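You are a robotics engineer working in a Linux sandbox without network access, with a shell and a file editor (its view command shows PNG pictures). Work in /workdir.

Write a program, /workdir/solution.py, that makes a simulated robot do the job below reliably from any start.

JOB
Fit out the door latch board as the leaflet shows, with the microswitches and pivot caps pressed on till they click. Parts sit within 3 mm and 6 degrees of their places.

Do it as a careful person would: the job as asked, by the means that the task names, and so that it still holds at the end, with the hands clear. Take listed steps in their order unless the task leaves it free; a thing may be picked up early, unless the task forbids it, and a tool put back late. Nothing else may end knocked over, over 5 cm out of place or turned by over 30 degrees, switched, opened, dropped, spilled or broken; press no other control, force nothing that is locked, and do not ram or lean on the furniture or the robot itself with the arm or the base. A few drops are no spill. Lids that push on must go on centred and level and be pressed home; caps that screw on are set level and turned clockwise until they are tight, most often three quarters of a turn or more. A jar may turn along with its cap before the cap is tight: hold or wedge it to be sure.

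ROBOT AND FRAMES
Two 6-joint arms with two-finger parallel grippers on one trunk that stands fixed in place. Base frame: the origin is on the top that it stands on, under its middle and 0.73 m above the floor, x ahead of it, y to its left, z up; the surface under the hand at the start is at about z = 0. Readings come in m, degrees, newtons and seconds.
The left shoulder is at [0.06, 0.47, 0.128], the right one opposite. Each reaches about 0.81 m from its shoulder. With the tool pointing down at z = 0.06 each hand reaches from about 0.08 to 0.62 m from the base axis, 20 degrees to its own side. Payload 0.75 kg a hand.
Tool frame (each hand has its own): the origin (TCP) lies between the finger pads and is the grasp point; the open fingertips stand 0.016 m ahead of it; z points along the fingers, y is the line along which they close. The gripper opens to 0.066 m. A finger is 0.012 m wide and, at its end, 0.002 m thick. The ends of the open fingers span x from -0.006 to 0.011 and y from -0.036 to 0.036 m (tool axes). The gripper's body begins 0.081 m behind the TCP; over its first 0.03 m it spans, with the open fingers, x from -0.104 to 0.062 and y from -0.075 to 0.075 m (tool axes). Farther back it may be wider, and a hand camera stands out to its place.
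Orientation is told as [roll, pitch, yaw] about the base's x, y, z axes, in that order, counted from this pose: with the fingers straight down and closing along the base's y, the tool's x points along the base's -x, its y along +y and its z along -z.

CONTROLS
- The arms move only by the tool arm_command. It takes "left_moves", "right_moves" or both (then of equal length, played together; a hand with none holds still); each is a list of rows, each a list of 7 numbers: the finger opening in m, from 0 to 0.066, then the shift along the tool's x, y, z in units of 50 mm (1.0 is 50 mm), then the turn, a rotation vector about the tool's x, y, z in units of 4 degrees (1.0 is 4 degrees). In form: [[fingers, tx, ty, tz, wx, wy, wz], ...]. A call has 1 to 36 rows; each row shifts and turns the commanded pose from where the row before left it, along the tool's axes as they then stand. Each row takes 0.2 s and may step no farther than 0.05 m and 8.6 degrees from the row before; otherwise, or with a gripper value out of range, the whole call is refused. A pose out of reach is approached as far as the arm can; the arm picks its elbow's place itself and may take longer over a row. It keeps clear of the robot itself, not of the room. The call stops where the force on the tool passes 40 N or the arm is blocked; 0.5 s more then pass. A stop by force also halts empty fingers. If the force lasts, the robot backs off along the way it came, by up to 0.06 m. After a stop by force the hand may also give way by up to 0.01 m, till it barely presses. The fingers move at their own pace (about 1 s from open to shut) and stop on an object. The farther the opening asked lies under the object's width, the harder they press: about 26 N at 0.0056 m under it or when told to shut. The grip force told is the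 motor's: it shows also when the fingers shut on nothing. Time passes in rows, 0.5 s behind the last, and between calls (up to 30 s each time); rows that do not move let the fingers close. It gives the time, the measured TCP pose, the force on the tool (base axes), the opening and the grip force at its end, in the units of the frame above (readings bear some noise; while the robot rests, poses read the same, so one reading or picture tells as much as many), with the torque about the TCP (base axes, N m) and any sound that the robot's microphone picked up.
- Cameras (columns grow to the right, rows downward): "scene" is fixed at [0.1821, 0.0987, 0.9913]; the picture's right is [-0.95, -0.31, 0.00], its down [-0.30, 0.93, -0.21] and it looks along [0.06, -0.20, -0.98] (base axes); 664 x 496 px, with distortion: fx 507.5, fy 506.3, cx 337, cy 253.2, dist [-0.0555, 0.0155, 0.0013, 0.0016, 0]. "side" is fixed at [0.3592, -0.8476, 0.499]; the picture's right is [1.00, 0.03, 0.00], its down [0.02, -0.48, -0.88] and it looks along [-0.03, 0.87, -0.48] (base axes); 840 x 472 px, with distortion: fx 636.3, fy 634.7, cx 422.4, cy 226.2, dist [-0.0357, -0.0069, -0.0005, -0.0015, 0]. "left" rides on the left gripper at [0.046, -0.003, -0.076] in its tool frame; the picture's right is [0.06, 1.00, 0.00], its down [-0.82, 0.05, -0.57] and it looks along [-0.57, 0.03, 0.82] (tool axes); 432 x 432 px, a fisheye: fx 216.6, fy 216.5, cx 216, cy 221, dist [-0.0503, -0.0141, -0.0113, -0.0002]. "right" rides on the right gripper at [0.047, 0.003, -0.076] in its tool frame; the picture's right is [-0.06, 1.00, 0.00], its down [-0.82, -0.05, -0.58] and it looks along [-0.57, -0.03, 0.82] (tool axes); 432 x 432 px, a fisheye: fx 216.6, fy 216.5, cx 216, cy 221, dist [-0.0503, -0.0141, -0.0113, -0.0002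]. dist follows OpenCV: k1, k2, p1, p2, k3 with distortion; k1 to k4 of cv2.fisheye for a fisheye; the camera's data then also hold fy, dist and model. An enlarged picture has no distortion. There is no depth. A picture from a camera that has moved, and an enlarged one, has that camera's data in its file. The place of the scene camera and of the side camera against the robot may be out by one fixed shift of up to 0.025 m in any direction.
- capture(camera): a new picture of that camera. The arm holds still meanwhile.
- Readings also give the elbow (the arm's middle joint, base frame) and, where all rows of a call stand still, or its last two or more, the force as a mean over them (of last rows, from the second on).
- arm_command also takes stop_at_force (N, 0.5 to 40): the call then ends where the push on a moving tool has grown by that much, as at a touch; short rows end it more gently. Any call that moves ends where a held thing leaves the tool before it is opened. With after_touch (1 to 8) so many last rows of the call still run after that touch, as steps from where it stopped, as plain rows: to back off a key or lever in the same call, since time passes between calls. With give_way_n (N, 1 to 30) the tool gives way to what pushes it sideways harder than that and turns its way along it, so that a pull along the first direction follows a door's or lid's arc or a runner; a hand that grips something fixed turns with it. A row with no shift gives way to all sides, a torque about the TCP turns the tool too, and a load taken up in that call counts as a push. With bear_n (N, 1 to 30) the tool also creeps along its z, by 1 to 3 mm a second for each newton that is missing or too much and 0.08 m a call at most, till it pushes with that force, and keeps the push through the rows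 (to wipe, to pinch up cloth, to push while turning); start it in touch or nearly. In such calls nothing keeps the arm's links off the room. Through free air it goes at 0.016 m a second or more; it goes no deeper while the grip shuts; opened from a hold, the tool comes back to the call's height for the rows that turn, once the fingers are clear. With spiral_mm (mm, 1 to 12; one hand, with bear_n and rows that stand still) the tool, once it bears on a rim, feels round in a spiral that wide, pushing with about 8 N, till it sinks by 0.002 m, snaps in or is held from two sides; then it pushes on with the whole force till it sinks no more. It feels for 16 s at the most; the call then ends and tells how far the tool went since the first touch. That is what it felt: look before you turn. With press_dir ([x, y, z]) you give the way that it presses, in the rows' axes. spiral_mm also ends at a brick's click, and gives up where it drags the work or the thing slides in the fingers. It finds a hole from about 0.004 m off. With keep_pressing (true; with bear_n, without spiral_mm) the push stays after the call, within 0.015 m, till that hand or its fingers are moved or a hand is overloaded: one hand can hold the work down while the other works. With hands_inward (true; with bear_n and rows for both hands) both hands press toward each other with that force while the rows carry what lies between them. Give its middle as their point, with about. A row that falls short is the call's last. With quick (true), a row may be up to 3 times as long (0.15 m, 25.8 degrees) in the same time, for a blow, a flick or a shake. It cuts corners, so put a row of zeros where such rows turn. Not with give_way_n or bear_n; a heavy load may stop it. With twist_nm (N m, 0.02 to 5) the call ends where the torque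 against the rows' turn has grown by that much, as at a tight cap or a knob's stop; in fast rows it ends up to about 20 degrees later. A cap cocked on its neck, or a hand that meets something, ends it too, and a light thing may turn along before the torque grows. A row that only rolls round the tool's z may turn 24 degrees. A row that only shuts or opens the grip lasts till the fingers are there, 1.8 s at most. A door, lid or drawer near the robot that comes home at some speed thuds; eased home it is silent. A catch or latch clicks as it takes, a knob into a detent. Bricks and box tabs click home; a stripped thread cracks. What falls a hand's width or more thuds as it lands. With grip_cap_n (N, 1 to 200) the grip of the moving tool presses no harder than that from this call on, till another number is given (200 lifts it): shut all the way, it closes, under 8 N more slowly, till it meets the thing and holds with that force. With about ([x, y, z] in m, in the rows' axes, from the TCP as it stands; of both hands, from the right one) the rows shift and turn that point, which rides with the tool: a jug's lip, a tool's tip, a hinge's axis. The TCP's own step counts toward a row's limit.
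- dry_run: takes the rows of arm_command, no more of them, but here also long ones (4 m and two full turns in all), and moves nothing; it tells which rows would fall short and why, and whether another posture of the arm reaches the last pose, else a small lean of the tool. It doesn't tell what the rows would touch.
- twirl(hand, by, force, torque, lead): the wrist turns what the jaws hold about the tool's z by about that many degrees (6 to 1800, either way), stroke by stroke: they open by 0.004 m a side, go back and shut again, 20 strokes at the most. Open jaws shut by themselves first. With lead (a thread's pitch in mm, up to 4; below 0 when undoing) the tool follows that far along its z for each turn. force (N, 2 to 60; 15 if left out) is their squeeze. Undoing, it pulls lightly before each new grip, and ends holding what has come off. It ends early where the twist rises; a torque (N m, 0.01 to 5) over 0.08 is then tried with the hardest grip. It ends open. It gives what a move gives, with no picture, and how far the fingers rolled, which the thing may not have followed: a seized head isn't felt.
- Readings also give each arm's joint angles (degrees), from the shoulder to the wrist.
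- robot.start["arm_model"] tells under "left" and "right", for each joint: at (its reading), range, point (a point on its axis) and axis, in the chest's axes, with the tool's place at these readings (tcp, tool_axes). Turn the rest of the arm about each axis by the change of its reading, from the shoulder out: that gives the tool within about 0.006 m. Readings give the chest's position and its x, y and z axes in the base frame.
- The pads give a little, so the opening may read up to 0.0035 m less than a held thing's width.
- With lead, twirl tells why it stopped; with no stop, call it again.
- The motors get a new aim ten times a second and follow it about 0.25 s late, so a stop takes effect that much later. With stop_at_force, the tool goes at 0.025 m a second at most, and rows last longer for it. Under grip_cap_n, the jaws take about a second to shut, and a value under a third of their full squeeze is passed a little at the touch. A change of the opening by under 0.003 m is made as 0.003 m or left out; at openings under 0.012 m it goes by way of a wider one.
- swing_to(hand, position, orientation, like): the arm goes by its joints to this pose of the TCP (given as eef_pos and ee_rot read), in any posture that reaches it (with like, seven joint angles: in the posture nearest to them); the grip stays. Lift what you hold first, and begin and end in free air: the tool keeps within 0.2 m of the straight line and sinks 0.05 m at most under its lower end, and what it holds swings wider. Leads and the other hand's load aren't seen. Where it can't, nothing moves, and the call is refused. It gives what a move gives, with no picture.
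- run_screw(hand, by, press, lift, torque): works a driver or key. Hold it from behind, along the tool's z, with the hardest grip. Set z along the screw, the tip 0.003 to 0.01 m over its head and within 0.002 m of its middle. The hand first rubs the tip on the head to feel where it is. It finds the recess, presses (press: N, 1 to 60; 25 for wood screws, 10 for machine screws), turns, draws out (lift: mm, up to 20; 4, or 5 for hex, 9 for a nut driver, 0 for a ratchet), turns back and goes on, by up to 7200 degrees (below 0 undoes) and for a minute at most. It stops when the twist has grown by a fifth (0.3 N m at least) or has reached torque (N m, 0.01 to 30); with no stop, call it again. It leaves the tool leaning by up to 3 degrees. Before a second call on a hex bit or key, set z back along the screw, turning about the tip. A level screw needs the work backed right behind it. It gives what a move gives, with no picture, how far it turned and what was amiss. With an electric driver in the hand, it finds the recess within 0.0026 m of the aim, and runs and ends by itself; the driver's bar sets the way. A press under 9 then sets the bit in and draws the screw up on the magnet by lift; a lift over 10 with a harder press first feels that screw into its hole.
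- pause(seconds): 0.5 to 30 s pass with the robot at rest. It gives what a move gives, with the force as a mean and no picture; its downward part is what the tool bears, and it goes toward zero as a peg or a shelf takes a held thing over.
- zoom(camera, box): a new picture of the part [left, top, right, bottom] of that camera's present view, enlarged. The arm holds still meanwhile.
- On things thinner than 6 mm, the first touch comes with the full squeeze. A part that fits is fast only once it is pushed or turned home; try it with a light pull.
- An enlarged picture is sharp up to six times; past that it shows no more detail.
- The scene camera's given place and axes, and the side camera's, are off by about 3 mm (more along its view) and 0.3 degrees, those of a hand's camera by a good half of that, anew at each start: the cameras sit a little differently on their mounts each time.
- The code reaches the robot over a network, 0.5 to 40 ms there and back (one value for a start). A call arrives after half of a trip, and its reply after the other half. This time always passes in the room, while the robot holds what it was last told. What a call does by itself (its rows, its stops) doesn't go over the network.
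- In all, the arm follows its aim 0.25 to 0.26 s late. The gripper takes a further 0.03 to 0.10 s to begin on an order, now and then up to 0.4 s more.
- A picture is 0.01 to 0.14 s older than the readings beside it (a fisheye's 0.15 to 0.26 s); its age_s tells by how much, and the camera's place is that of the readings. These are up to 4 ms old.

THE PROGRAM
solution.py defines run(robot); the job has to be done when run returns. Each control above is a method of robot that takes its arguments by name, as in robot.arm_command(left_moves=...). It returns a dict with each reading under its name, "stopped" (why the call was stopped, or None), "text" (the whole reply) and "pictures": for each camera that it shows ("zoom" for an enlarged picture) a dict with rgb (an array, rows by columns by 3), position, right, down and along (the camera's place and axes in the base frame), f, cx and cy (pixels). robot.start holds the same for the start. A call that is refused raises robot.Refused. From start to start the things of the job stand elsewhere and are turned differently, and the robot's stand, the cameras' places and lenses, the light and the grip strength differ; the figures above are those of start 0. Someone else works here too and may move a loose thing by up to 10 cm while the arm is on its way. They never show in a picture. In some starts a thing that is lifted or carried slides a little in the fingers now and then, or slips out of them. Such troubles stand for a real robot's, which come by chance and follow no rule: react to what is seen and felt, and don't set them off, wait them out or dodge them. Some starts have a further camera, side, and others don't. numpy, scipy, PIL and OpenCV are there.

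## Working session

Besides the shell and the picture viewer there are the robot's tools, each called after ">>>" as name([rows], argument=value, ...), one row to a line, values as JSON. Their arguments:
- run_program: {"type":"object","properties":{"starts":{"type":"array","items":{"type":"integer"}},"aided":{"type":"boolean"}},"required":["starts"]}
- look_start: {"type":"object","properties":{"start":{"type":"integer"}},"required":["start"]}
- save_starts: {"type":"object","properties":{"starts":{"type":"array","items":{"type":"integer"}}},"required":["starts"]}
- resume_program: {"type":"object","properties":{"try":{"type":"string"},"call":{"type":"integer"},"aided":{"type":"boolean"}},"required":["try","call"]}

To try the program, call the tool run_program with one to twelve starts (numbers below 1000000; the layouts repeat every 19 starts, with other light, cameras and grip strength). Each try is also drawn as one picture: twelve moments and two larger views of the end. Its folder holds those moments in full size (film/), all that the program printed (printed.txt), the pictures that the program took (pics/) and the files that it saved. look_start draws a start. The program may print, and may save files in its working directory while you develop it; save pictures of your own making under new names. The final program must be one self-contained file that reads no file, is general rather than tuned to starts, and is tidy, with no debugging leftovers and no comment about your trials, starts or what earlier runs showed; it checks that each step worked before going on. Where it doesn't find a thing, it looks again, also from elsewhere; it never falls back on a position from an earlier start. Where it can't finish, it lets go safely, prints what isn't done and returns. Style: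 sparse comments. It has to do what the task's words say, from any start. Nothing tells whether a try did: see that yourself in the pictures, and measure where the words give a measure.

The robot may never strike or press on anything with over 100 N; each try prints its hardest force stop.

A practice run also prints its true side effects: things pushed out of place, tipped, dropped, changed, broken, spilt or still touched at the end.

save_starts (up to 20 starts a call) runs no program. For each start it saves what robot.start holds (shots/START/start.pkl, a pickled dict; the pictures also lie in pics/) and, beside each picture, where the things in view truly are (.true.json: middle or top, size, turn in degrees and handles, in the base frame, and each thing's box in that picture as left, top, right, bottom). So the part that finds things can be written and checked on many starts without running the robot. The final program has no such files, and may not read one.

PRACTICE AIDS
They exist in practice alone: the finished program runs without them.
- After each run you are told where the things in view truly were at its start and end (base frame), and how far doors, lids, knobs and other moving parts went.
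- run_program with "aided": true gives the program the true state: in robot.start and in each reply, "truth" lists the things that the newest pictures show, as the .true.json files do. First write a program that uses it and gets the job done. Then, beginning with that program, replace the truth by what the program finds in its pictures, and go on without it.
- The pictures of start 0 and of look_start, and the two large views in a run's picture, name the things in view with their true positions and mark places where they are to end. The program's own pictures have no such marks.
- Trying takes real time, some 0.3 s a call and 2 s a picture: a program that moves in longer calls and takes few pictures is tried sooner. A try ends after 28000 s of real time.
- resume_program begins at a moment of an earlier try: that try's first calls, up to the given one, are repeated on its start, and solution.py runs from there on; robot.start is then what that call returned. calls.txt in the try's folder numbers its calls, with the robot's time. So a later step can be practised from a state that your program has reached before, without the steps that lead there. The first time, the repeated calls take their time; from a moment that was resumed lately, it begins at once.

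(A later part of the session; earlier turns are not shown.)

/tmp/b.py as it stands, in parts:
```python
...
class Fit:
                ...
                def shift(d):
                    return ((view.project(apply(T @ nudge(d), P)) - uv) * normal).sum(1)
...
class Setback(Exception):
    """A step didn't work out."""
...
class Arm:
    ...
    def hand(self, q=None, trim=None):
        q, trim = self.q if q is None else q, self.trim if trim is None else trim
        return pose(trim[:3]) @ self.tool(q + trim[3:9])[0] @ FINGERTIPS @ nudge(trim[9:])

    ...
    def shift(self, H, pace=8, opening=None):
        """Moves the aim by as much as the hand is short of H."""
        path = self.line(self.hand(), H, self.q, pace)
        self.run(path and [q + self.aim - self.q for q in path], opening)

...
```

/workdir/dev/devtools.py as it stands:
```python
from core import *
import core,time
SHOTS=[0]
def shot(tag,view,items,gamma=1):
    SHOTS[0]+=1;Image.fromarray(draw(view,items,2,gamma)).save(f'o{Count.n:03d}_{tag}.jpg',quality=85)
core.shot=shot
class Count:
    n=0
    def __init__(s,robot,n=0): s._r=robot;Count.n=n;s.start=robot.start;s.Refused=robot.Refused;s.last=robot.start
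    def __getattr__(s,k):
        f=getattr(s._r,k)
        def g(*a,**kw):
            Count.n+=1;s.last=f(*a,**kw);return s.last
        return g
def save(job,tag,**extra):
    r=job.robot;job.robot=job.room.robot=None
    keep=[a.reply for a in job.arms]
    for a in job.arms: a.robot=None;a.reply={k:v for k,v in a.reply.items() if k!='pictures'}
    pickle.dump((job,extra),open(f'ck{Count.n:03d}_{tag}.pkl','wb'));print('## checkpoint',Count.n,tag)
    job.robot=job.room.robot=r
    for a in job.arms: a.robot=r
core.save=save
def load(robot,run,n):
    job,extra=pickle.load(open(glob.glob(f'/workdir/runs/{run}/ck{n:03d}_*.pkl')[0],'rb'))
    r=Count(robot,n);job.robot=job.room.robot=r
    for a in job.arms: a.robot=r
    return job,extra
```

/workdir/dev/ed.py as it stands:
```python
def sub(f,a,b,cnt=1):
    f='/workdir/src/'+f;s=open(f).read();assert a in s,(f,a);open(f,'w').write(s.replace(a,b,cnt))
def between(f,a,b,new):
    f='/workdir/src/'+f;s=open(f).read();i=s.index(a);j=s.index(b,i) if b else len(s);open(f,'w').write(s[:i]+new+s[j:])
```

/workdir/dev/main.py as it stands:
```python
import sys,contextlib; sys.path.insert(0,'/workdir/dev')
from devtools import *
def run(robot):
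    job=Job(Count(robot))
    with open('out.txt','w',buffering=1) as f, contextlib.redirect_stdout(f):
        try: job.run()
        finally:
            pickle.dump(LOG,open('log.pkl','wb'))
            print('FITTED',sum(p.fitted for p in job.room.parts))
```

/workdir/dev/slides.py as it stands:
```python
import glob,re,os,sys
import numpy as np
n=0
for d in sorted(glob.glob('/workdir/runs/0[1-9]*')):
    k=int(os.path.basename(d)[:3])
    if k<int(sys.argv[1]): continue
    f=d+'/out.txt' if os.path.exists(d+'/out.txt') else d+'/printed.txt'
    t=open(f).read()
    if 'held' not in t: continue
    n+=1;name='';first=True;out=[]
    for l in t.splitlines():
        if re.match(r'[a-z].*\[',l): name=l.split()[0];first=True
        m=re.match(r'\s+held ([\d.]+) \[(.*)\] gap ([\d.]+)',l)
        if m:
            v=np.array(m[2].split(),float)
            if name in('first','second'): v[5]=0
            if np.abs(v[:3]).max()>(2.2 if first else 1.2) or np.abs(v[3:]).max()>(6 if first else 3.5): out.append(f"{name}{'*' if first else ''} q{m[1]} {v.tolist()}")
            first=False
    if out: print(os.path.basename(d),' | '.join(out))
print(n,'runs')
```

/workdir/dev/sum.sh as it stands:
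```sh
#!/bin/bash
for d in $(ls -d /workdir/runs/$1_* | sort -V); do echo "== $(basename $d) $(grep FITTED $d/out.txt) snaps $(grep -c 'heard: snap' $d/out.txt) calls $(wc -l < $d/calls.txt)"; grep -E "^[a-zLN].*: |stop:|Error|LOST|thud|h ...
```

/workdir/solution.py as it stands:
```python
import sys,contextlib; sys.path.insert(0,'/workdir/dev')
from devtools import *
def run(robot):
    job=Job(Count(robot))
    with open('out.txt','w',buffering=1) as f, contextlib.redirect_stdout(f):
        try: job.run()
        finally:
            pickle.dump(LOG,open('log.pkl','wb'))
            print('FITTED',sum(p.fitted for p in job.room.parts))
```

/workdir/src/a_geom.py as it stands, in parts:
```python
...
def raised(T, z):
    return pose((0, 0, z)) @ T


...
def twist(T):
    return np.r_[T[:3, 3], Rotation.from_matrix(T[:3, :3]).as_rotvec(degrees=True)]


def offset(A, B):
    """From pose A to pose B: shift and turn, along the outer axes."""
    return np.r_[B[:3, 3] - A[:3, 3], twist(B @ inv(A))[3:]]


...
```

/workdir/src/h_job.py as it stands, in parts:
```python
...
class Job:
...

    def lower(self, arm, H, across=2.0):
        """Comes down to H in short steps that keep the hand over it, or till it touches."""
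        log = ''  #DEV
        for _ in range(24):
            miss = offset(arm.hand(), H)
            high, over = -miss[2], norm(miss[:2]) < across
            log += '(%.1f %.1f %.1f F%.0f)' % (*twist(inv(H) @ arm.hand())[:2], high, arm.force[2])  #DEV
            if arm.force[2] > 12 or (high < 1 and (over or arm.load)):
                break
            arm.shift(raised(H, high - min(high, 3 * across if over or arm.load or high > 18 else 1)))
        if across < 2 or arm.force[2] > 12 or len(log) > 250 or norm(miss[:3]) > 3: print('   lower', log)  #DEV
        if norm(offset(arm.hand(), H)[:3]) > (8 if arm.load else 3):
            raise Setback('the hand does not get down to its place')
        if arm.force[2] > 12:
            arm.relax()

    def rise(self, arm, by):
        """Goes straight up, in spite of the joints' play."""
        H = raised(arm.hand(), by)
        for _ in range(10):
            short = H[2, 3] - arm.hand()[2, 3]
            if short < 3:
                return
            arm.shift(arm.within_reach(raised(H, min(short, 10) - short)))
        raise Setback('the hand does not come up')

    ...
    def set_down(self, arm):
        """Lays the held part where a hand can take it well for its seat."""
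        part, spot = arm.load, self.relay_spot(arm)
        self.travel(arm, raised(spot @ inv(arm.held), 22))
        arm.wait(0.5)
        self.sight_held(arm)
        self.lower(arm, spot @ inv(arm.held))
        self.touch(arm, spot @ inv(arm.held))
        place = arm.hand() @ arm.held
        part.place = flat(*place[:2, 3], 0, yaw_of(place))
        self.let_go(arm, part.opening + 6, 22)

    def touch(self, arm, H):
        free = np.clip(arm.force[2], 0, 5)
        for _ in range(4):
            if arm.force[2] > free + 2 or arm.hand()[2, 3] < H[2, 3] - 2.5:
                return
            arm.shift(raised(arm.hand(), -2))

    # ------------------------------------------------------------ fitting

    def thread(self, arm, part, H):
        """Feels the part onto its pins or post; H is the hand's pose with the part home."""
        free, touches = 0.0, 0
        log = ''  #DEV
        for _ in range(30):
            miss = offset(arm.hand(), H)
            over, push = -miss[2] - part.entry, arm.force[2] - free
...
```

```bash
cd /workdir/dev && python - <<'EOF'
from ed import *
f='h_job.py'
between(f,"    def lower(self","    def rise",'''    def lower(self, arm, H, across=2.0):
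        """Comes down to H in short steps that keep the hand over it, or till it touches."""
        before = np.inf
        log = ''  #DEV
        for _ in range(24):
            miss = offset(arm.hand(), H)
            high, over = -miss[2], norm(miss[:2]) < across or arm.load
            log += '(%.1f %.1f %.1f F%.0f)' % (*twist(inv(H) @ arm.hand())[:2], high, arm.force[2])  #DEV
            if arm.force[2] > (7 if before - high < 0.4 and high < 5 else 13) or (-2 < high < 1 and over):
                break
            arm.shift(raised(H, high - min(0.8 * high, 3 * across if over or high > 18 else 1)))
            before = high
        if across < 2 or len(log) > 250 or norm(miss[:3]) > 3: print('   lower', log)  #DEV
        miss = offset(arm.hand(), H)
        if max(norm(miss[:2]), -miss[2]) > (9 if arm.load else 3):
            raise Setback('the hand does not get down to its place')

''')
between(f,"    def touch(self","    # ------------------------------------------------------------ fitting","")
sub(f,'''        self.lower(arm, spot @ inv(arm.held))
        self.touch(arm, spot @ inv(arm.held))
''','''        self.lower(arm, raised(spot @ inv(arm.held), -2.5))
''')
EOF
cd .. && cp dev/main.py solution.py
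```

```text
(no output)
```

>>> run_program(starts=[3001,3002,3003,3004,3005,3006,3007,3008,3009,3010,3011,3012], aided=true)

```text
start 3001: the program ran to its end; ended at 736 s after 660 calls; force stops 0; side effects: none; picture: runs/024_start3001/film.png
truly, at the start (base frame, m): orange latch lever middle [0.275, -0.115, 0.007], turned -16.0 degrees; yellow latch lever middle [0.117, 0.218, 0.007], turned 16.0 degrees; grey microswitch middle [0.217, 0.05, 0.006], turned 29.0 degrees; red microswitch middle [0.094, 0.017, 0.006], turned -60.0 degrees; blue microswitch middle [0.425, 0.324, 0.006], turned 132.0 degrees; pivot cap middle [0.502, -0.067, 0.006], turned 52.0 degrees; pivot cap middle [0.304, -0.2, 0.006], turned -54.0 degrees; fan wheel middle [0.374, 0.431, 0.024], turned -90.0 degrees; leaflet middle [0.673, 0.08, 0.133], turned -92.0 degrees; terminal cover middle [0.259, 0.44, 0.007], turned -90.0 degrees; diode carton middle [0.639, -0.29, 0.025], turned -99.0 degrees; orange thrust collar middle [0.259, 0.495, 0.004], turned -90.0 degrees
truly, at the end (base frame, m): orange latch lever middle [0.351, 0.133, 0.023], turned -90.0 degrees; yellow latch lever middle [0.351, 0.01, 0.023], turned -90.0 degrees; grey microswitch middle [0.378, 0.143, 0.025], turned -90.0 degrees; red microswitch middle [0.36, 0.056, 0.025], turned -90.0 degrees; blue microswitch middle [0.379, -0.019, 0.025], turned -90.0 degrees; pivot cap middle [0.345, 0.11, 0.037], turned -37.0 degrees; pivot cap middle [0.345, 0.018, 0.037], turned -145.0 degrees; terminal cover middle [0.259, 0.44, 0.007], turned -90.0 degrees; fan wheel middle [0.374, 0.431, 0.024], turned -90.0 degrees; gold bearing strap middle [0.324, 0.56, 0.006], turned -95.0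 degrees; thumb nut middle [0.389, 0.53, 0.01], turned -90.0 degrees; fan bracket middle [0.354, 0.71, 0.049], turned -90.0 degrees; new mica cover middle [0.389, -0.685, 0.006], turned -86.0 degrees

start 3002: the program ran to its end; ended at 633 s after 556 calls; force stops 0; side effects: none; picture: runs/024_start3002/film.png
truly, at the start (base frame, m): orange latch lever middle [0.469, -0.186, 0.007], turned 71.0 degrees; yellow latch lever middle [0.178, -0.028, 0.007], turned 116.0 degrees; grey microswitch middle [0.295, 0.135, 0.006], turned 68.0 degrees; red microswitch middle [0.148, -0.175, 0.006], turned 32.0 degrees; blue microswitch middle [0.442, 0.171, 0.006], turned 56.0 degrees; pivot cap middle [0.488, -0.047, 0.006], turned -14.0 degrees; pivot cap middle [0.193, -0.365, 0.006], turned 98.0 degrees; fan wheel middle [0.374, 0.281, 0.024], turned -90.0 degrees; terminal cover middle [0.259, 0.29, 0.007], turned -90.0 degrees; orange thrust collar middle [0.259, 0.345, 0.004], turned -90.0 degrees; leaflet middle [0.649, -0.091, 0.133], turned -98.0 degrees; blue spacer middle [0.259, 0.39, 0.01], turned -90.0 degrees; thumb nut middle [0.389, 0.38, 0.01], turned -90.0 degrees; gold bearing strap middle [0.324, 0.41, 0.006], turned -95.0 degrees
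truly, at the end (base frame, m): orange latch lever middle [0.352, -0.017, 0.023], turned -91.0 degrees; yellow latch lever middle [0.351, -0.14, 0.023], turned -90.0 degrees; grey microswitch middle [0.379, -0.007, 0.025], turned -90.0 degrees; red microswitch middle [0.36, -0.094, 0.025], turned -90.0 degrees; blue microswitch middle [0.379, -0.169, 0.025], turned -90.0 degrees; pivot cap middle [0.345, -0.04, 0.037], turned -114.0 degrees; pivot cap middle [0.345, -0.132, 0.037], turned 8.0 degrees; blue spacer middle [0.259, 0.435, 0.01], turned -90.0 degrees; blue spacer middle [0.259, 0.39, 0.01], turned -90.0 degrees; orange thrust collar middle [0.259, 0.345, 0.004], turned -90.0 degrees; gold bearing strap middle [0.324, 0.41, 0.006], turned -95.0 degrees; terminal cover middle [0.259, 0.29, 0.007], turned -90.0 degrees; thumb nut middle [0.389, 0.435, 0.01], turned -90.0 degrees; thumb nut middle [0.389, 0.38, 0.01], turned -90.0 degrees; fan wheel middle [0.374, 0.281, 0.024], turned -90.0 degrees; fan bracket middle [0.354, 0.56, 0.049], turned -90.0 degrees

start 3003: the program ran to its end; ended at 640 s after 573 calls; force stops 0; side effects: none; picture: runs/024_start3003/film.png
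truly, at the start (base frame, m): orange latch lever middle [0.446, -0.112, 0.007], turned 119.0 degrees; yellow latch lever middle [0.454, 0.213, 0.007], turned -106.0 degrees; grey microswitch middle [0.236, 0.159, 0.006], turned 168.0 degrees; red microswitch middle [0.173, 0.127, 0.006], turned -53.0 degrees; blue microswitch middle [0.262, 0.016, 0.006], turned 145.0 degrees; pivot cap middle [0.38, -0.236, 0.006], turned 130.0 degrees; pivot cap middle [0.384, -0.166, 0.006], turned -96.0 degrees; leaflet middle [0.653, 0.125, 0.133], turned -89.0 degrees; fan wheel middle [0.374, 0.431, 0.024], turned -90.0 degrees; terminal cover middle [0.259, 0.44, 0.007], turned -90.0 degrees; diode carton middle [0.639, -0.29, 0.025], turned -99.0 degrees; orange thrust collar middle [0.259, 0.495, 0.004], turned -90.0 degrees
truly, at the end (base frame, m): orange latch lever middle [0.351, 0.133, 0.023], turned -90.0 degrees; yellow latch lever middle [0.352, 0.011, 0.023], turned -90.0 degrees; grey microswitch middle [0.378, 0.143, 0.025], turned -90.0 degrees; red microswitch middle [0.36, 0.057, 0.025], turned -90.0 degrees; blue microswitch middle [0.379, -0.019, 0.025], turned -90.0 degrees; pivot cap middle [0.345, 0.11, 0.037], turned 21.0 degrees; pivot cap middle [0.345, 0.018, 0.037], turned 177.0 degrees; terminal cover middle [0.259, 0.44, 0.007], turned -90.0 degrees; orange thrust collar middle [0.259, 0.495, 0.004], turned -90.0 degrees; blue spacer middle [0.259, 0.54, 0.01], turned -90.0 degrees; fan wheel middle [0.374, 0.431, 0.024], turned -90.0 degrees; blue spacer middle [0.259, 0.585, 0.01], turned -90.0 degrees; gold bearing strap middle [0.324, 0.56, 0.006], turned -95.0 degrees; thumb nut middle [0.389, 0.53, 0.01], turned -90.0 degrees; thumb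 nut middle [0.389, 0.585, 0.01], turned -90.0 degrees; fan bracket middle [0.354, 0.71, 0.049], turned -90.0 degrees

start 3004: the program ran to its end; ended at 646 s after 596 calls; force stops 0; side effects: none; picture: runs/024_start3004/film.png
truly, at the start (base frame, m): orange latch lever middle [0.25, -0.2, 0.007], turned 6.0 degrees; yellow latch lever middle [0.224, 0.164, 0.007], turned 30.0 degrees; grey microswitch middle [0.155, 0.201, 0.006], turned -88.0 degrees; red microswitch middle [0.45, -0.143, 0.006], turned -78.0 degrees; blue microswitch middle [0.483, 0.108, 0.006], turned 73.0 degrees; pivot cap middle [0.144, 0.143, 0.006], turned 63.0 degrees; pivot cap middle [0.397, -0.118, 0.006], turned -66.0 degrees; leaflet middle [0.645, 0.023, 0.133], turned -89.0 degrees; fan wheel middle [0.374, 0.431, 0.024], turned -90.0 degrees; diode carton middle [0.639, -0.29, 0.025], turned -99.0 degrees; terminal cover middle [0.259, 0.44, 0.007], turned -90.0 degrees
truly, at the end (base frame, m): orange latch lever middle [0.35, 0.133, 0.023], turned -88.0 degrees; yellow latch lever middle [0.351, 0.011, 0.023], turned -90.0 degrees; grey microswitch middle [0.378, 0.143, 0.025], turned -90.0 degrees; red microswitch middle [0.36, 0.056, 0.025], turned -90.0 degrees; blue microswitch middle [0.378, -0.019, 0.025], turned -90.0 degrees; pivot cap middle [0.345, 0.11, 0.037], turned -17.0 degrees; pivot cap middle [0.345, 0.018, 0.037], turned -164.0 degrees; terminal cover middle [0.259, 0.44, 0.007], turned -90.0 degrees; orange thrust collar middle [0.259, 0.495, 0.004], turned -90.0 degrees; blue spacer middle [0.259, 0.54, 0.01], turned -90.0 degrees; fan wheel middle [0.374, 0.431, 0.024], turned -90.0 degrees; blue spacer middle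 [0.259, 0.585, 0.01], turned -90.0 degrees; gold bearing strap middle [0.324, 0.56, 0.006], turned -95.0 degrees; thumb nut middle [0.389, 0.53, 0.01], turned -90.0 degrees; thumb nut middle [0.389, 0.585, 0.01], turned -90.0 degrees; new mica cover middle [0.389, -0.685, 0.006], turned -86.0 degrees

start 3005: the program ran to its end; ended at 606 s after 559 calls; force stops 0; side effects: none; picture: runs/024_start3005/film.png
truly, at the start (base frame, m): orange latch lever middle [0.477, -0.047, 0.007], turned 37.0 degrees; yellow latch lever middle [0.466, 0.112, 0.007], turned 30.0 degrees; grey microswitch middle [0.342, 0.215, 0.006], turned -120.0 degrees; red microswitch middle [0.466, -0.167, 0.006], turned -52.0 degrees; blue microswitch middle [0.224, -0.012, 0.006], turned 111.0 degrees; pivot cap middle [0.275, -0.015, 0.006], turned 16.0 degrees; pivot cap middle [0.517, -0.212, 0.006], turned 159.0 degrees; fan wheel middle [0.374, 0.381, 0.024], turned -90.0 degrees; terminal cover middle [0.259, 0.39, 0.007], turned -90.0 degrees; leaflet middle [0.651, 0.022, 0.133], turned -89.0 degrees; orange thrust collar middle [0.259, 0.445, 0.004], turned -90.0 degrees; thumb nut middle [0.389, 0.48, 0.01], turned -90.0 degrees; blue spacer middle [0.259, 0.49, 0.01], turned -90.0 degrees; diode carton middle [0.639, -0.34, 0.025], turned -99.0 degrees; fuse carton middle [0.639, 0.34, 0.018], turned -84.0 degrees; gold bearing strap middle [0.324, 0.51, 0.006], turned -95.0 degrees
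truly, at the end (base frame, m): orange latch lever middle [0.351, 0.083, 0.023], turned -90.0 degrees; yellow latch lever middle [0.351, -0.039, 0.023], turned -90.0 degrees; grey microswitch middle [0.378, 0.093, 0.025], turned -90.0 degrees; red microswitch middle [0.36, 0.006, 0.025], turned -90.0 degrees; blue microswitch middle [0.379, -0.069, 0.025], turned -90.0 degrees; pivot cap middle [0.345, 0.06, 0.037], turned -71.0 degrees; pivot cap middle [0.345, -0.032, 0.037], turned 69.0 degrees; blue spacer middle [0.259, 0.49, 0.01], turned -90.0 degrees; orange thrust collar middle [0.259, 0.445, 0.004], turned -90.0 degrees; terminal cover middle [0.259, 0.39, 0.007], turned -90.0 degrees; blue spacer middle [0.259, 0.535, 0.01], turned -90.0 degrees; gold bearing strap middle [0.324, 0.51, 0.006], turned -95.0 degrees; fan wheel middle [0.374, 0.381, 0.024], turned -90.0 degrees; thumb nut middle [0.389, 0.535, 0.01], turned -90.0 degrees; fan bracket middle [0.354, 0.66, 0.049], turned -90.0 degrees; new mica cover middle [0.389, -0.735, 0.006], turned -86.0 degrees

start 3006: the program crashed; ended at 262 s after 224 calls; force stops 0; side effects: none; picture: runs/024_start3006/film.png
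truly, at the start (base frame, m): orange latch lever middle [0.417, 0.011, 0.007], turned 106.0 degrees; yellow latch lever middle [0.213, -0.042, 0.007], turned -89.0 degrees; grey microswitch middle [0.1, 0.017, 0.006], turned 83.0 degrees; red microswitch middle [0.28, -0.281, 0.006], turned 173.0 degrees; blue microswitch middle [0.406, 0.091, 0.006], turned 47.0 degrees; pivot cap middle [0.402, -0.195, 0.006], turned -173.0 degrees; pivot cap middle [0.263, -0.399, 0.006], turned 152.0 degrees; leaflet middle [0.624, -0.034, 0.133], turned -88.0 degrees; fan wheel middle [0.324, 0.331, 0.024], turned -90.0 degrees; terminal cover middle [0.209, 0.34, 0.007], turned -90.0 degrees; fuse carton middle [0.589, 0.29, 0.018], turned -84.0 degrees; orange thrust collar middle [0.209, 0.395, 0.004], turned -90.0 degrees; thumb nut middle [0.339, 0.43, 0.01], turned -90.0 degrees
truly, at the end (base frame, m): orange latch lever middle [0.417, 0.011, 0.007], turned 106.0 degrees; yellow latch lever middle [0.213, -0.042, 0.007], turned -89.0 degrees; grey microswitch middle [0.328, 0.043, 0.025], turned -90.0 degrees; red microswitch middle [0.316, -0.064, 0.022], turned -81.0 degrees; blue microswitch middle [0.406, 0.091, 0.006], turned 47.0 degrees; pivot cap middle [0.402, -0.195, 0.006], turned -173.0 degrees; pivot cap middle [0.263, -0.399, 0.006], turned 152.0 degrees; blue spacer middle [0.209, 0.44, 0.01], turned -90.0 degrees; orange thrust collar middle [0.209, 0.395, 0.004], turned -90.0 degrees; blue spacer middle [0.209, 0.485, 0.01], turned -90.0 degrees; terminal cover middle [0.209, 0.34, 0.007], turned -90.0 degrees; gold bearing strap middle [0.274, 0.46, 0.006], turned -95.0 degrees; fan wheel middle [0.324, 0.331, 0.024], turned -90.0 degrees; thumb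 nut middle [0.339, 0.43, 0.01], turned -90.0 degrees; thumb nut middle [0.339, 0.485, 0.01], turned -90.0 degrees; fan bracket middle [0.304, 0.61, 0.049], turned -90.0 degrees
Traceback (most recent call last):
  File "solution.py", line 6, in run
    try: job.run()
         ~~~~~~~^^
  File "/workdir/src/h_job.py", line 483, in run
    if not self.fit(part):
           ~~~~~~~~^^^^^^
  File "/workdir/src/h_job.py", line 443, in fit
    if self.dare(part.name, self.attempt, part):
       ~~~~~~~~~^^^^^^^^^^^^^^^^^^^^^^^^^^^^^^^
  File "/workdir/src/h_job.py", line 434, in dare
    step(*arguments)
    ~~~~^^^^^^^^^^^^
  File "/workdir/src/h_job.py", line 410, in attempt
    print(part.name, twist(part.place).round()[[0, 1, 5]], arm.side, 'direct' if direct else 'relay', round(cost, 1), 'lean', round(tilt_of(hold)), 'aside', round(apply(inv(hold), part.grip)[1]), 'room', round(self.room.elbow_room(apply(part.place, part.shape.points), part)))  #DEV
                                                           ^^^^^^^^
AttributeError: 'NoneType' object has no attribute 'side'

start 3007: the program ran to its end; ended at 700 s after 605 calls; force stops 0; side effects: none; picture: runs/024_start3007/film.png
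truly, at the start (base frame, m): orange latch lever middle [0.471, -0.178, 0.007], turned 161.0 degrees; yellow latch lever middle [0.366, 0.229, 0.007], turned -168.0 degrees; grey microswitch middle [0.44, 0.201, 0.006], turned -147.0 degrees; red microswitch middle [0.223, -0.086, 0.006], turned 175.0 degrees; blue microswitch middle [0.24, 0.212, 0.006], turned -167.0 degrees; pivot cap middle [0.12, -0.024, 0.006], turned 2.0 degrees; pivot cap middle [0.276, -0.143, 0.006], turned -134.0 degrees; fan wheel middle [0.374, 0.381, 0.024], turned -90.0 degrees; terminal cover middle [0.259, 0.39, 0.007], turned -90.0 degrees; orange thrust collar middle [0.259, 0.445, 0.004], turned -90.0 degrees; leaflet middle [0.646, 0.036, 0.133], turned -93.0 degrees; thumb nut middle [0.389, 0.48, 0.01], turned -90.0 degrees; blue spacer middle [0.259, 0.49, 0.01], turned -90.0 degrees; gold bearing strap middle [0.324, 0.51, 0.006], turned -95.0 degrees
truly, at the end (base frame, m): orange latch lever middle [0.351, 0.083, 0.023], turned -90.0 degrees; yellow latch lever middle [0.351, -0.039, 0.023], turned -90.0 degrees; grey microswitch middle [0.378, 0.093, 0.025], turned -90.0 degrees; red microswitch middle [0.36, 0.007, 0.025], turned -90.0 degrees; blue microswitch middle [0.379, -0.069, 0.025], turned -90.0 degrees; pivot cap middle [0.345, 0.06, 0.037], turned -84.0 degrees; pivot cap middle [0.345, -0.032, 0.037], turned 132.0 degrees; blue spacer middle [0.259, 0.49, 0.01], turned -90.0 degrees; orange thrust collar middle [0.259, 0.445, 0.004], turned -90.0 degrees; terminal cover middle [0.259, 0.39, 0.007], turned -90.0 degrees; blue spacer middle [0.259, 0.535, 0.01], turned -90.0 degrees; gold bearing strap middle [0.324, 0.51, 0.006], turned -95.0 degrees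; fan wheel middle [0.374, 0.381, 0.024], turned -90.0 degrees; thumb nut middle [0.389, 0.48, 0.01], turned -90.0 degrees; thumb nut middle [0.389, 0.535, 0.01], turned -90.0 degrees; fan bracket middle [0.354, 0.66, 0.049], turned -90.0 degrees

start 3008: the program ran to its end; ended at 483 s after 449 calls; force stops 0; side effects: none; picture: runs/024_start3008/film.png
truly, at the start (base frame, m): orange latch lever middle [0.173, -0.041, 0.007], turned 157.0 degrees; yellow latch lever middle [0.448, -0.123, 0.007], turned 97.0 degrees; grey microswitch middle [0.245, 0.131, 0.006], turned 11.0 degrees; red microswitch middle [0.436, -0.22, 0.006], turned 163.0 degrees; blue microswitch middle [0.24, 0.058, 0.006], turned -168.0 degrees; pivot cap middle [0.39, -0.254, 0.006], turned 31.0 degrees; pivot cap middle [0.422, -0.341, 0.006], turned 86.0 degrees; diode carton middle [0.639, -0.39, 0.025], turned -99.0 degrees; leaflet middle [0.645, -0.045, 0.133], turned -89.0 degrees; fan wheel middle [0.374, 0.331, 0.024], turned -90.0 degrees; terminal cover middle [0.259, 0.34, 0.007], turned -90.0 degrees; coupler carton middle [0.629, -0.52, 0.03], turned -87.0 degrees; foot carton middle [0.739, -0.38, 0.025], turned -86.0 degrees; orange thrust collar middle [0.259, 0.395, 0.004], turned -90.0 degrees
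truly, at the end (base frame, m): orange latch lever middle [0.351, 0.034, 0.023], turned -90.0 degrees; yellow latch lever middle [0.352, -0.089, 0.023], turned -90.0 degrees; grey microswitch middle [0.378, 0.043, 0.025], turned -90.0 degrees; red microswitch middle [0.36, -0.043, 0.025], turned -90.0 degrees; blue microswitch middle [0.379, -0.119, 0.025], turned -90.0 degrees; pivot cap middle [0.345, -0.082, 0.037], turned -65.0 degrees; pivot cap middle [0.345, 0.01, 0.037], turned -7.0 degrees; blue spacer middle [0.259, 0.44, 0.01], turned -90.0 degrees; blue spacer middle [0.259, 0.485, 0.01], turned -90.0 degrees; orange thrust collar middle [0.259, 0.395, 0.004], turned -90.0 degrees; gold bearing strap middle [0.324, 0.46, 0.006], turned -95.0 degrees; terminal cover middle [0.259, 0.34, 0.007], turned -90.0 degrees; thumb nut middle [0.389, 0.43, 0.01], turned -90.0 degrees; thumb nut middle [0.389, 0.485, 0.01], turned -90.0 degrees; fan wheel middle [0.374, 0.331, 0.024], turned -90.0 degrees; fan bracket middle [0.354, 0.61, 0.049], turned -90.0 degrees

start 3009: the program ran to its end; ended at 648 s after 578 calls; force stops 0; side effects: none; picture: runs/024_start3009/film.png
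truly, at the start (base frame, m): orange latch lever middle [0.288, -0.336, 0.007], turned -127.0 degrees; yellow latch lever middle [0.387, 0.183, 0.007], turned -109.0 degrees; grey microswitch middle [0.119, -0.111, 0.006], turned -114.0 degrees; red microswitch middle [0.36, -0.26, 0.006], turned 28.0 degrees; blue microswitch middle [0.218, 0.133, 0.006], turned 44.0 degrees; pivot cap middle [0.17, -0.153, 0.006], turned 70.0 degrees; pivot cap middle [0.193, -0.001, 0.006], turned 136.0 degrees; leaflet middle [0.581, 0.008, 0.133], turned -84.0 degrees; fan wheel middle [0.324, 0.331, 0.024], turned -90.0 degrees; terminal cover middle [0.209, 0.34, 0.007], turned -90.0 degrees; fuse carton middle [0.589, 0.29, 0.018], turned -84.0 degrees; orange thrust collar middle [0.209, 0.395, 0.004], turned -90.0 degrees; diode carton middle [0.589, -0.39, 0.025], turned -99.0 degrees
truly, at the end (base frame, m): orange latch lever middle [0.301, 0.033, 0.023], turned -90.0 degrees; yellow latch lever middle [0.301, -0.09, 0.023], turned -90.0 degrees; grey microswitch middle [0.328, 0.043, 0.025], turned -90.0 degrees; red microswitch middle [0.31, -0.043, 0.025], turned -90.0 degrees; blue microswitch middle [0.329, -0.119, 0.025], turned -90.0 degrees; pivot cap middle [0.295, 0.01, 0.037], turned -27.0 degrees; pivot cap middle [0.295, -0.082, 0.037], turned 54.0 degrees; blue spacer middle [0.209, 0.44, 0.01], turned -90.0 degrees; blue spacer middle [0.209, 0.485, 0.01], turned -90.0 degrees; orange thrust collar middle [0.209, 0.395, 0.004], turned -90.0 degrees; gold bearing strap middle [0.274, 0.46, 0.006], turned -95.0 degrees; terminal cover middle [0.209, 0.34, 0.007], turned -90.0 degrees; thumb nut middle [0.339, 0.43, 0.01], turned -90.0 degrees; fan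 wheel middle [0.324, 0.331, 0.024], turned -90.0 degrees; thumb nut middle [0.339, 0.485, 0.01], turned -90.0 degrees; fan bracket middle [0.304, 0.61, 0.049], turned -90.0 degrees

start 3010: the program ran to its end; ended at 571 s after 549 calls; force stops 0; side effects: none; picture: runs/024_start3010/film.png
truly, at the start (base frame, m): orange latch lever middle [0.285, -0.257, 0.007], turned -98.0 degrees; yellow latch lever middle [0.207, -0.092, 0.007], turned -99.0 degrees; grey microswitch middle [0.401, 0.144, 0.006], turned -66.0 degrees; red microswitch middle [0.482, -0.034, 0.006], turned 19.0 degrees; blue microswitch middle [0.414, 0.213, 0.006], turned -165.0 degrees; pivot cap middle [0.451, -0.12, 0.006], turned 70.0 degrees; pivot cap middle [0.237, -0.169, 0.006], turned -43.0 degrees; fan wheel middle [0.374, 0.331, 0.024], turned -90.0 degrees; terminal cover middle [0.259, 0.34, 0.007], turned -90.0 degrees; orange thrust collar middle [0.259, 0.395, 0.004], turned -90.0 degrees; leaflet middle [0.658, -0.105, 0.133], turned -90.0 degrees; thumb nut middle [0.389, 0.43, 0.01], turned -90.0 degrees; blue spacer middle [0.259, 0.44, 0.01], turned -90.0 degrees; gold bearing strap middle [0.324, 0.46, 0.006], turned -95.0 degrees; fuse carton middle [0.639, 0.29, 0.018], turned -84.0 degrees; thumb nut middle [0.389, 0.485, 0.01], turned -90.0 degrees
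truly, at the end (base frame, m): orange latch lever middle [0.351, 0.033, 0.023], turned -90.0 degrees; yellow latch lever middle [0.351, -0.09, 0.023], turned -91.0 degrees; grey microswitch middle [0.378, 0.043, 0.025], turned -90.0 degrees; red microswitch middle [0.36, -0.043, 0.025], turned -90.0 degrees; blue microswitch middle [0.379, -0.119, 0.025], turned -90.0 degrees; pivot cap middle [0.345, -0.082, 0.037], turned -16.0 degrees; pivot cap middle [0.345, 0.01, 0.037], turned -123.0 degrees; terminal cover middle [0.259, 0.34, 0.007], turned -90.0 degrees; gold bearing strap middle [0.324, 0.46, 0.006], turned -95.0 degrees; fan wheel middle [0.374, 0.331, 0.024], turned -90.0 degrees; thumb nut middle [0.389, 0.43, 0.01], turned -90.0 degrees; thumb nut middle [0.389, 0.485, 0.01], turned -90.0 degrees; fan bracket middle [0.354, 0.61, 0.049], turned -90.0 degrees

start 3011: the program ran to its end; ended at 703 s after 621 calls; force stops 0; side effects: none; picture: runs/024_start3011/film.png
truly, at the start (base frame, m): orange latch lever middle [0.395, -0.188, 0.007], turned 95.0 degrees; yellow latch lever middle [0.194, 0.147, 0.007], turned -157.0 degrees; grey microswitch middle [0.451, -0.02, 0.006], turned 89.0 degrees; red microswitch middle [0.486, -0.166, 0.006], turned 66.0 degrees; blue microswitch middle [0.386, 0.291, 0.006], turned 158.0 degrees; pivot cap middle [0.285, 0.094, 0.006], turned 46.0 degrees; pivot cap middle [0.309, -0.136, 0.006], turned 120.0 degrees; leaflet middle [0.644, 0.097, 0.133], turned -92.0 degrees; fan wheel middle [0.374, 0.431, 0.024], turned -90.0 degrees; terminal cover middle [0.259, 0.44, 0.007], turned -90.0 degrees; diode carton middle [0.639, -0.29, 0.025], turned -99.0 degrees; orange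 thrust collar middle [0.259, 0.495, 0.004], turned -90.0 degrees
truly, at the end (base frame, m): orange latch lever middle [0.351, 0.134, 0.023], turned -90.0 degrees; yellow latch lever middle [0.351, 0.011, 0.023], turned -90.0 degrees; grey microswitch middle [0.379, 0.143, 0.025], turned -90.0 degrees; red microswitch middle [0.36, 0.056, 0.025], turned -90.0 degrees; blue microswitch middle [0.379, -0.019, 0.025], turned -90.0 degrees; pivot cap middle [0.345, 0.11, 0.037], turned -36.0 degrees; pivot cap middle [0.345, 0.018, 0.037], turned 26.0 degrees; terminal cover middle [0.259, 0.44, 0.007], turned -90.0 degrees; orange thrust collar middle [0.259, 0.495, 0.004], turned -90.0 degrees; blue spacer middle [0.259, 0.54, 0.01], turned -90.0 degrees; fan wheel middle [0.374, 0.431, 0.024], turned -90.0 degrees; gold bearing strap middle [0.324, 0.56, 0.006], turned -95.0 degrees; thumb nut middle [0.389, 0.53, 0.01], turned -90.0 degrees; thumb nut middle [0.389, 0.585, 0.01], turned -90.0 degrees; fan bracket middle [0.354, 0.71, 0.049], turned -90.0 degrees; new mica cover middle [0.389, -0.685, 0.006], turned -86.0 degrees

start 3012: the program ran to its end; ended at 540 s after 526 calls; force stops 0; side effects: none; picture: runs/024_start3012/film.png
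truly, at the start (base frame, m): orange latch lever middle [0.205, -0.209, 0.007], turned -66.0 degrees; yellow latch lever middle [0.234, -0.09, 0.007], turned -129.0 degrees; grey microswitch middle [0.105, 0.087, 0.006], turned -135.0 degrees; red microswitch middle [0.22, 0.054, 0.006], turned 41.0 degrees; blue microswitch middle [0.396, 0.093, 0.006], turned -32.0 degrees; pivot cap middle [0.421, -0.381, 0.006], turned -20.0 degrees; pivot cap middle [0.349, -0.32, 0.006], turned -84.0 degrees; leaflet middle [0.556, -0.066, 0.133], turned -93.0 degrees; fan wheel middle [0.324, 0.281, 0.024], turned -90.0 degrees; diode carton middle [0.589, -0.44, 0.025], turned -99.0 degrees; terminal cover middle [0.209, 0.29, 0.007], turned -90.0 degrees; fuse carton middle [0.589, 0.24, 0.018], turned -84.0 degrees; coupler carton middle [0.579, -0.57, 0.03], turned -87.0 degrees; thumb nut middle [0.339, 0.38, 0.01], turned -90.0 degrees; orange thrust collar middle [0.209, 0.345, 0.004], turned -90.0 degrees; foot carton middle [0.689, -0.43, 0.025], turned -86.0 degrees
truly, at the end (base frame, m): orange latch lever middle [0.301, -0.016, 0.023], turned -90.0 degrees; yellow latch lever middle [0.301, -0.14, 0.023], turned -90.0 degrees; grey microswitch middle [0.329, -0.007, 0.025], turned -90.0 degrees; red microswitch middle [0.31, -0.094, 0.025], turned -90.0 degrees; blue microswitch middle [0.328, -0.169, 0.025], turned -90.0 degrees; pivot cap middle [0.295, -0.04, 0.037], turned -115.0 degrees; pivot cap middle [0.295, -0.132, 0.037], turned -166.0 degrees; blue spacer middle [0.209, 0.435, 0.01], turned -90.0 degrees; blue spacer middle [0.209, 0.39, 0.01], turned -90.0 degrees; gold bearing strap middle [0.274, 0.41, 0.006], turned -95.0 degrees; orange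 thrust collar middle [0.209, 0.345, 0.004], turned -90.0 degrees; thumb nut middle [0.339, 0.435, 0.01], turned -90.0 degrees; thumb nut middle [0.339, 0.38, 0.01], turned -90.0 degrees; fan bracket middle [0.304, 0.56, 0.049], turned -90.0 degrees; terminal cover middle [0.209, 0.29, 0.007], turned -90.0 degrees; fan wheel middle [0.324, 0.281, 0.024], turned -90.0 degrees
```

```bash
cd /workdir && dev/sum.sh 024; python dev/slides.py 24
```

```text
== 024_start3001 FITTED 7 snaps 5 calls 660
      1 red microswitch: it is not where it was
== 024_start3002 FITTED 7 snaps 5 calls 556
      1 orange latch lever: it is not where it was
== 024_start3003 FITTED 7 snaps 5 calls 573
      1 red microswitch: it is not where it was
== 024_start3004 FITTED 7 snaps 5 calls 596
== 024_start3005 FITTED 7 snaps 5 calls 559
== 024_start3006 FITTED 1 snaps 1 calls 224
      1 grey microswitch: it is not where it was
      1    stop: stopped in row 16 (right hand): the held thing left the tool; the commanded pose is now the measured one | stopped in row 16 (right hand): the held thing left th
      1 red microswitch: it slipped out of the fingers
== 024_start3007 FITTED 7 snaps 5 calls 605
== 024_start3008 FITTED 7 snaps 5 calls 449
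== 024_start3009 FITTED 7 snaps 5 calls 578
== 024_start3010 FITTED 7 snaps 5 calls 549
== 024_start3011 FITTED 7 snaps 5 calls 621
== 024_start3012 FITTED 7 snaps 5 calls 526
      1 orange latch lever: it is not where it was
024_start3003 red q0.88 [0.2, 0.1, -3.3, 0.6, -1.3, 0.5]
024_start3004 yellow q0.77 [0.0, 0.1, -0.7, 0.4, 0.5, -4.6] | second* q0.78 [-0.3, -0.1, -2.9, 0.3, -0.4, 0.0] | second q0.81 [0.0, 0.0, -1.5, -0.0, -0.7, 0.0]
024_start3010 red* q0.92 [1.1, -0.4, 2.7, -5.4, 0.7, 0.9] | orange q0.37 [-4.4, 8.5, -0.5, 3.0, 1.2, -1.2] | orange q0.83 [-1.9, -0.1, -4.9, -0.1, 21.6, -0.4]
024_start3011 grey q0.66 [-1.1, 0.2, 1.4, -2.7, 1.2, -0.3] | grey q0.89 [0.2, -0.7, 0.0, -4.1, -1.4, 1.1] | grey q0.9 [-0.3, 0.1, -2.3, 0.5, 3.2, -0.1] | red q0.87 [0.1, 0.1, -2.8, 0.8, -0.9, -0.2]
12 runs
```

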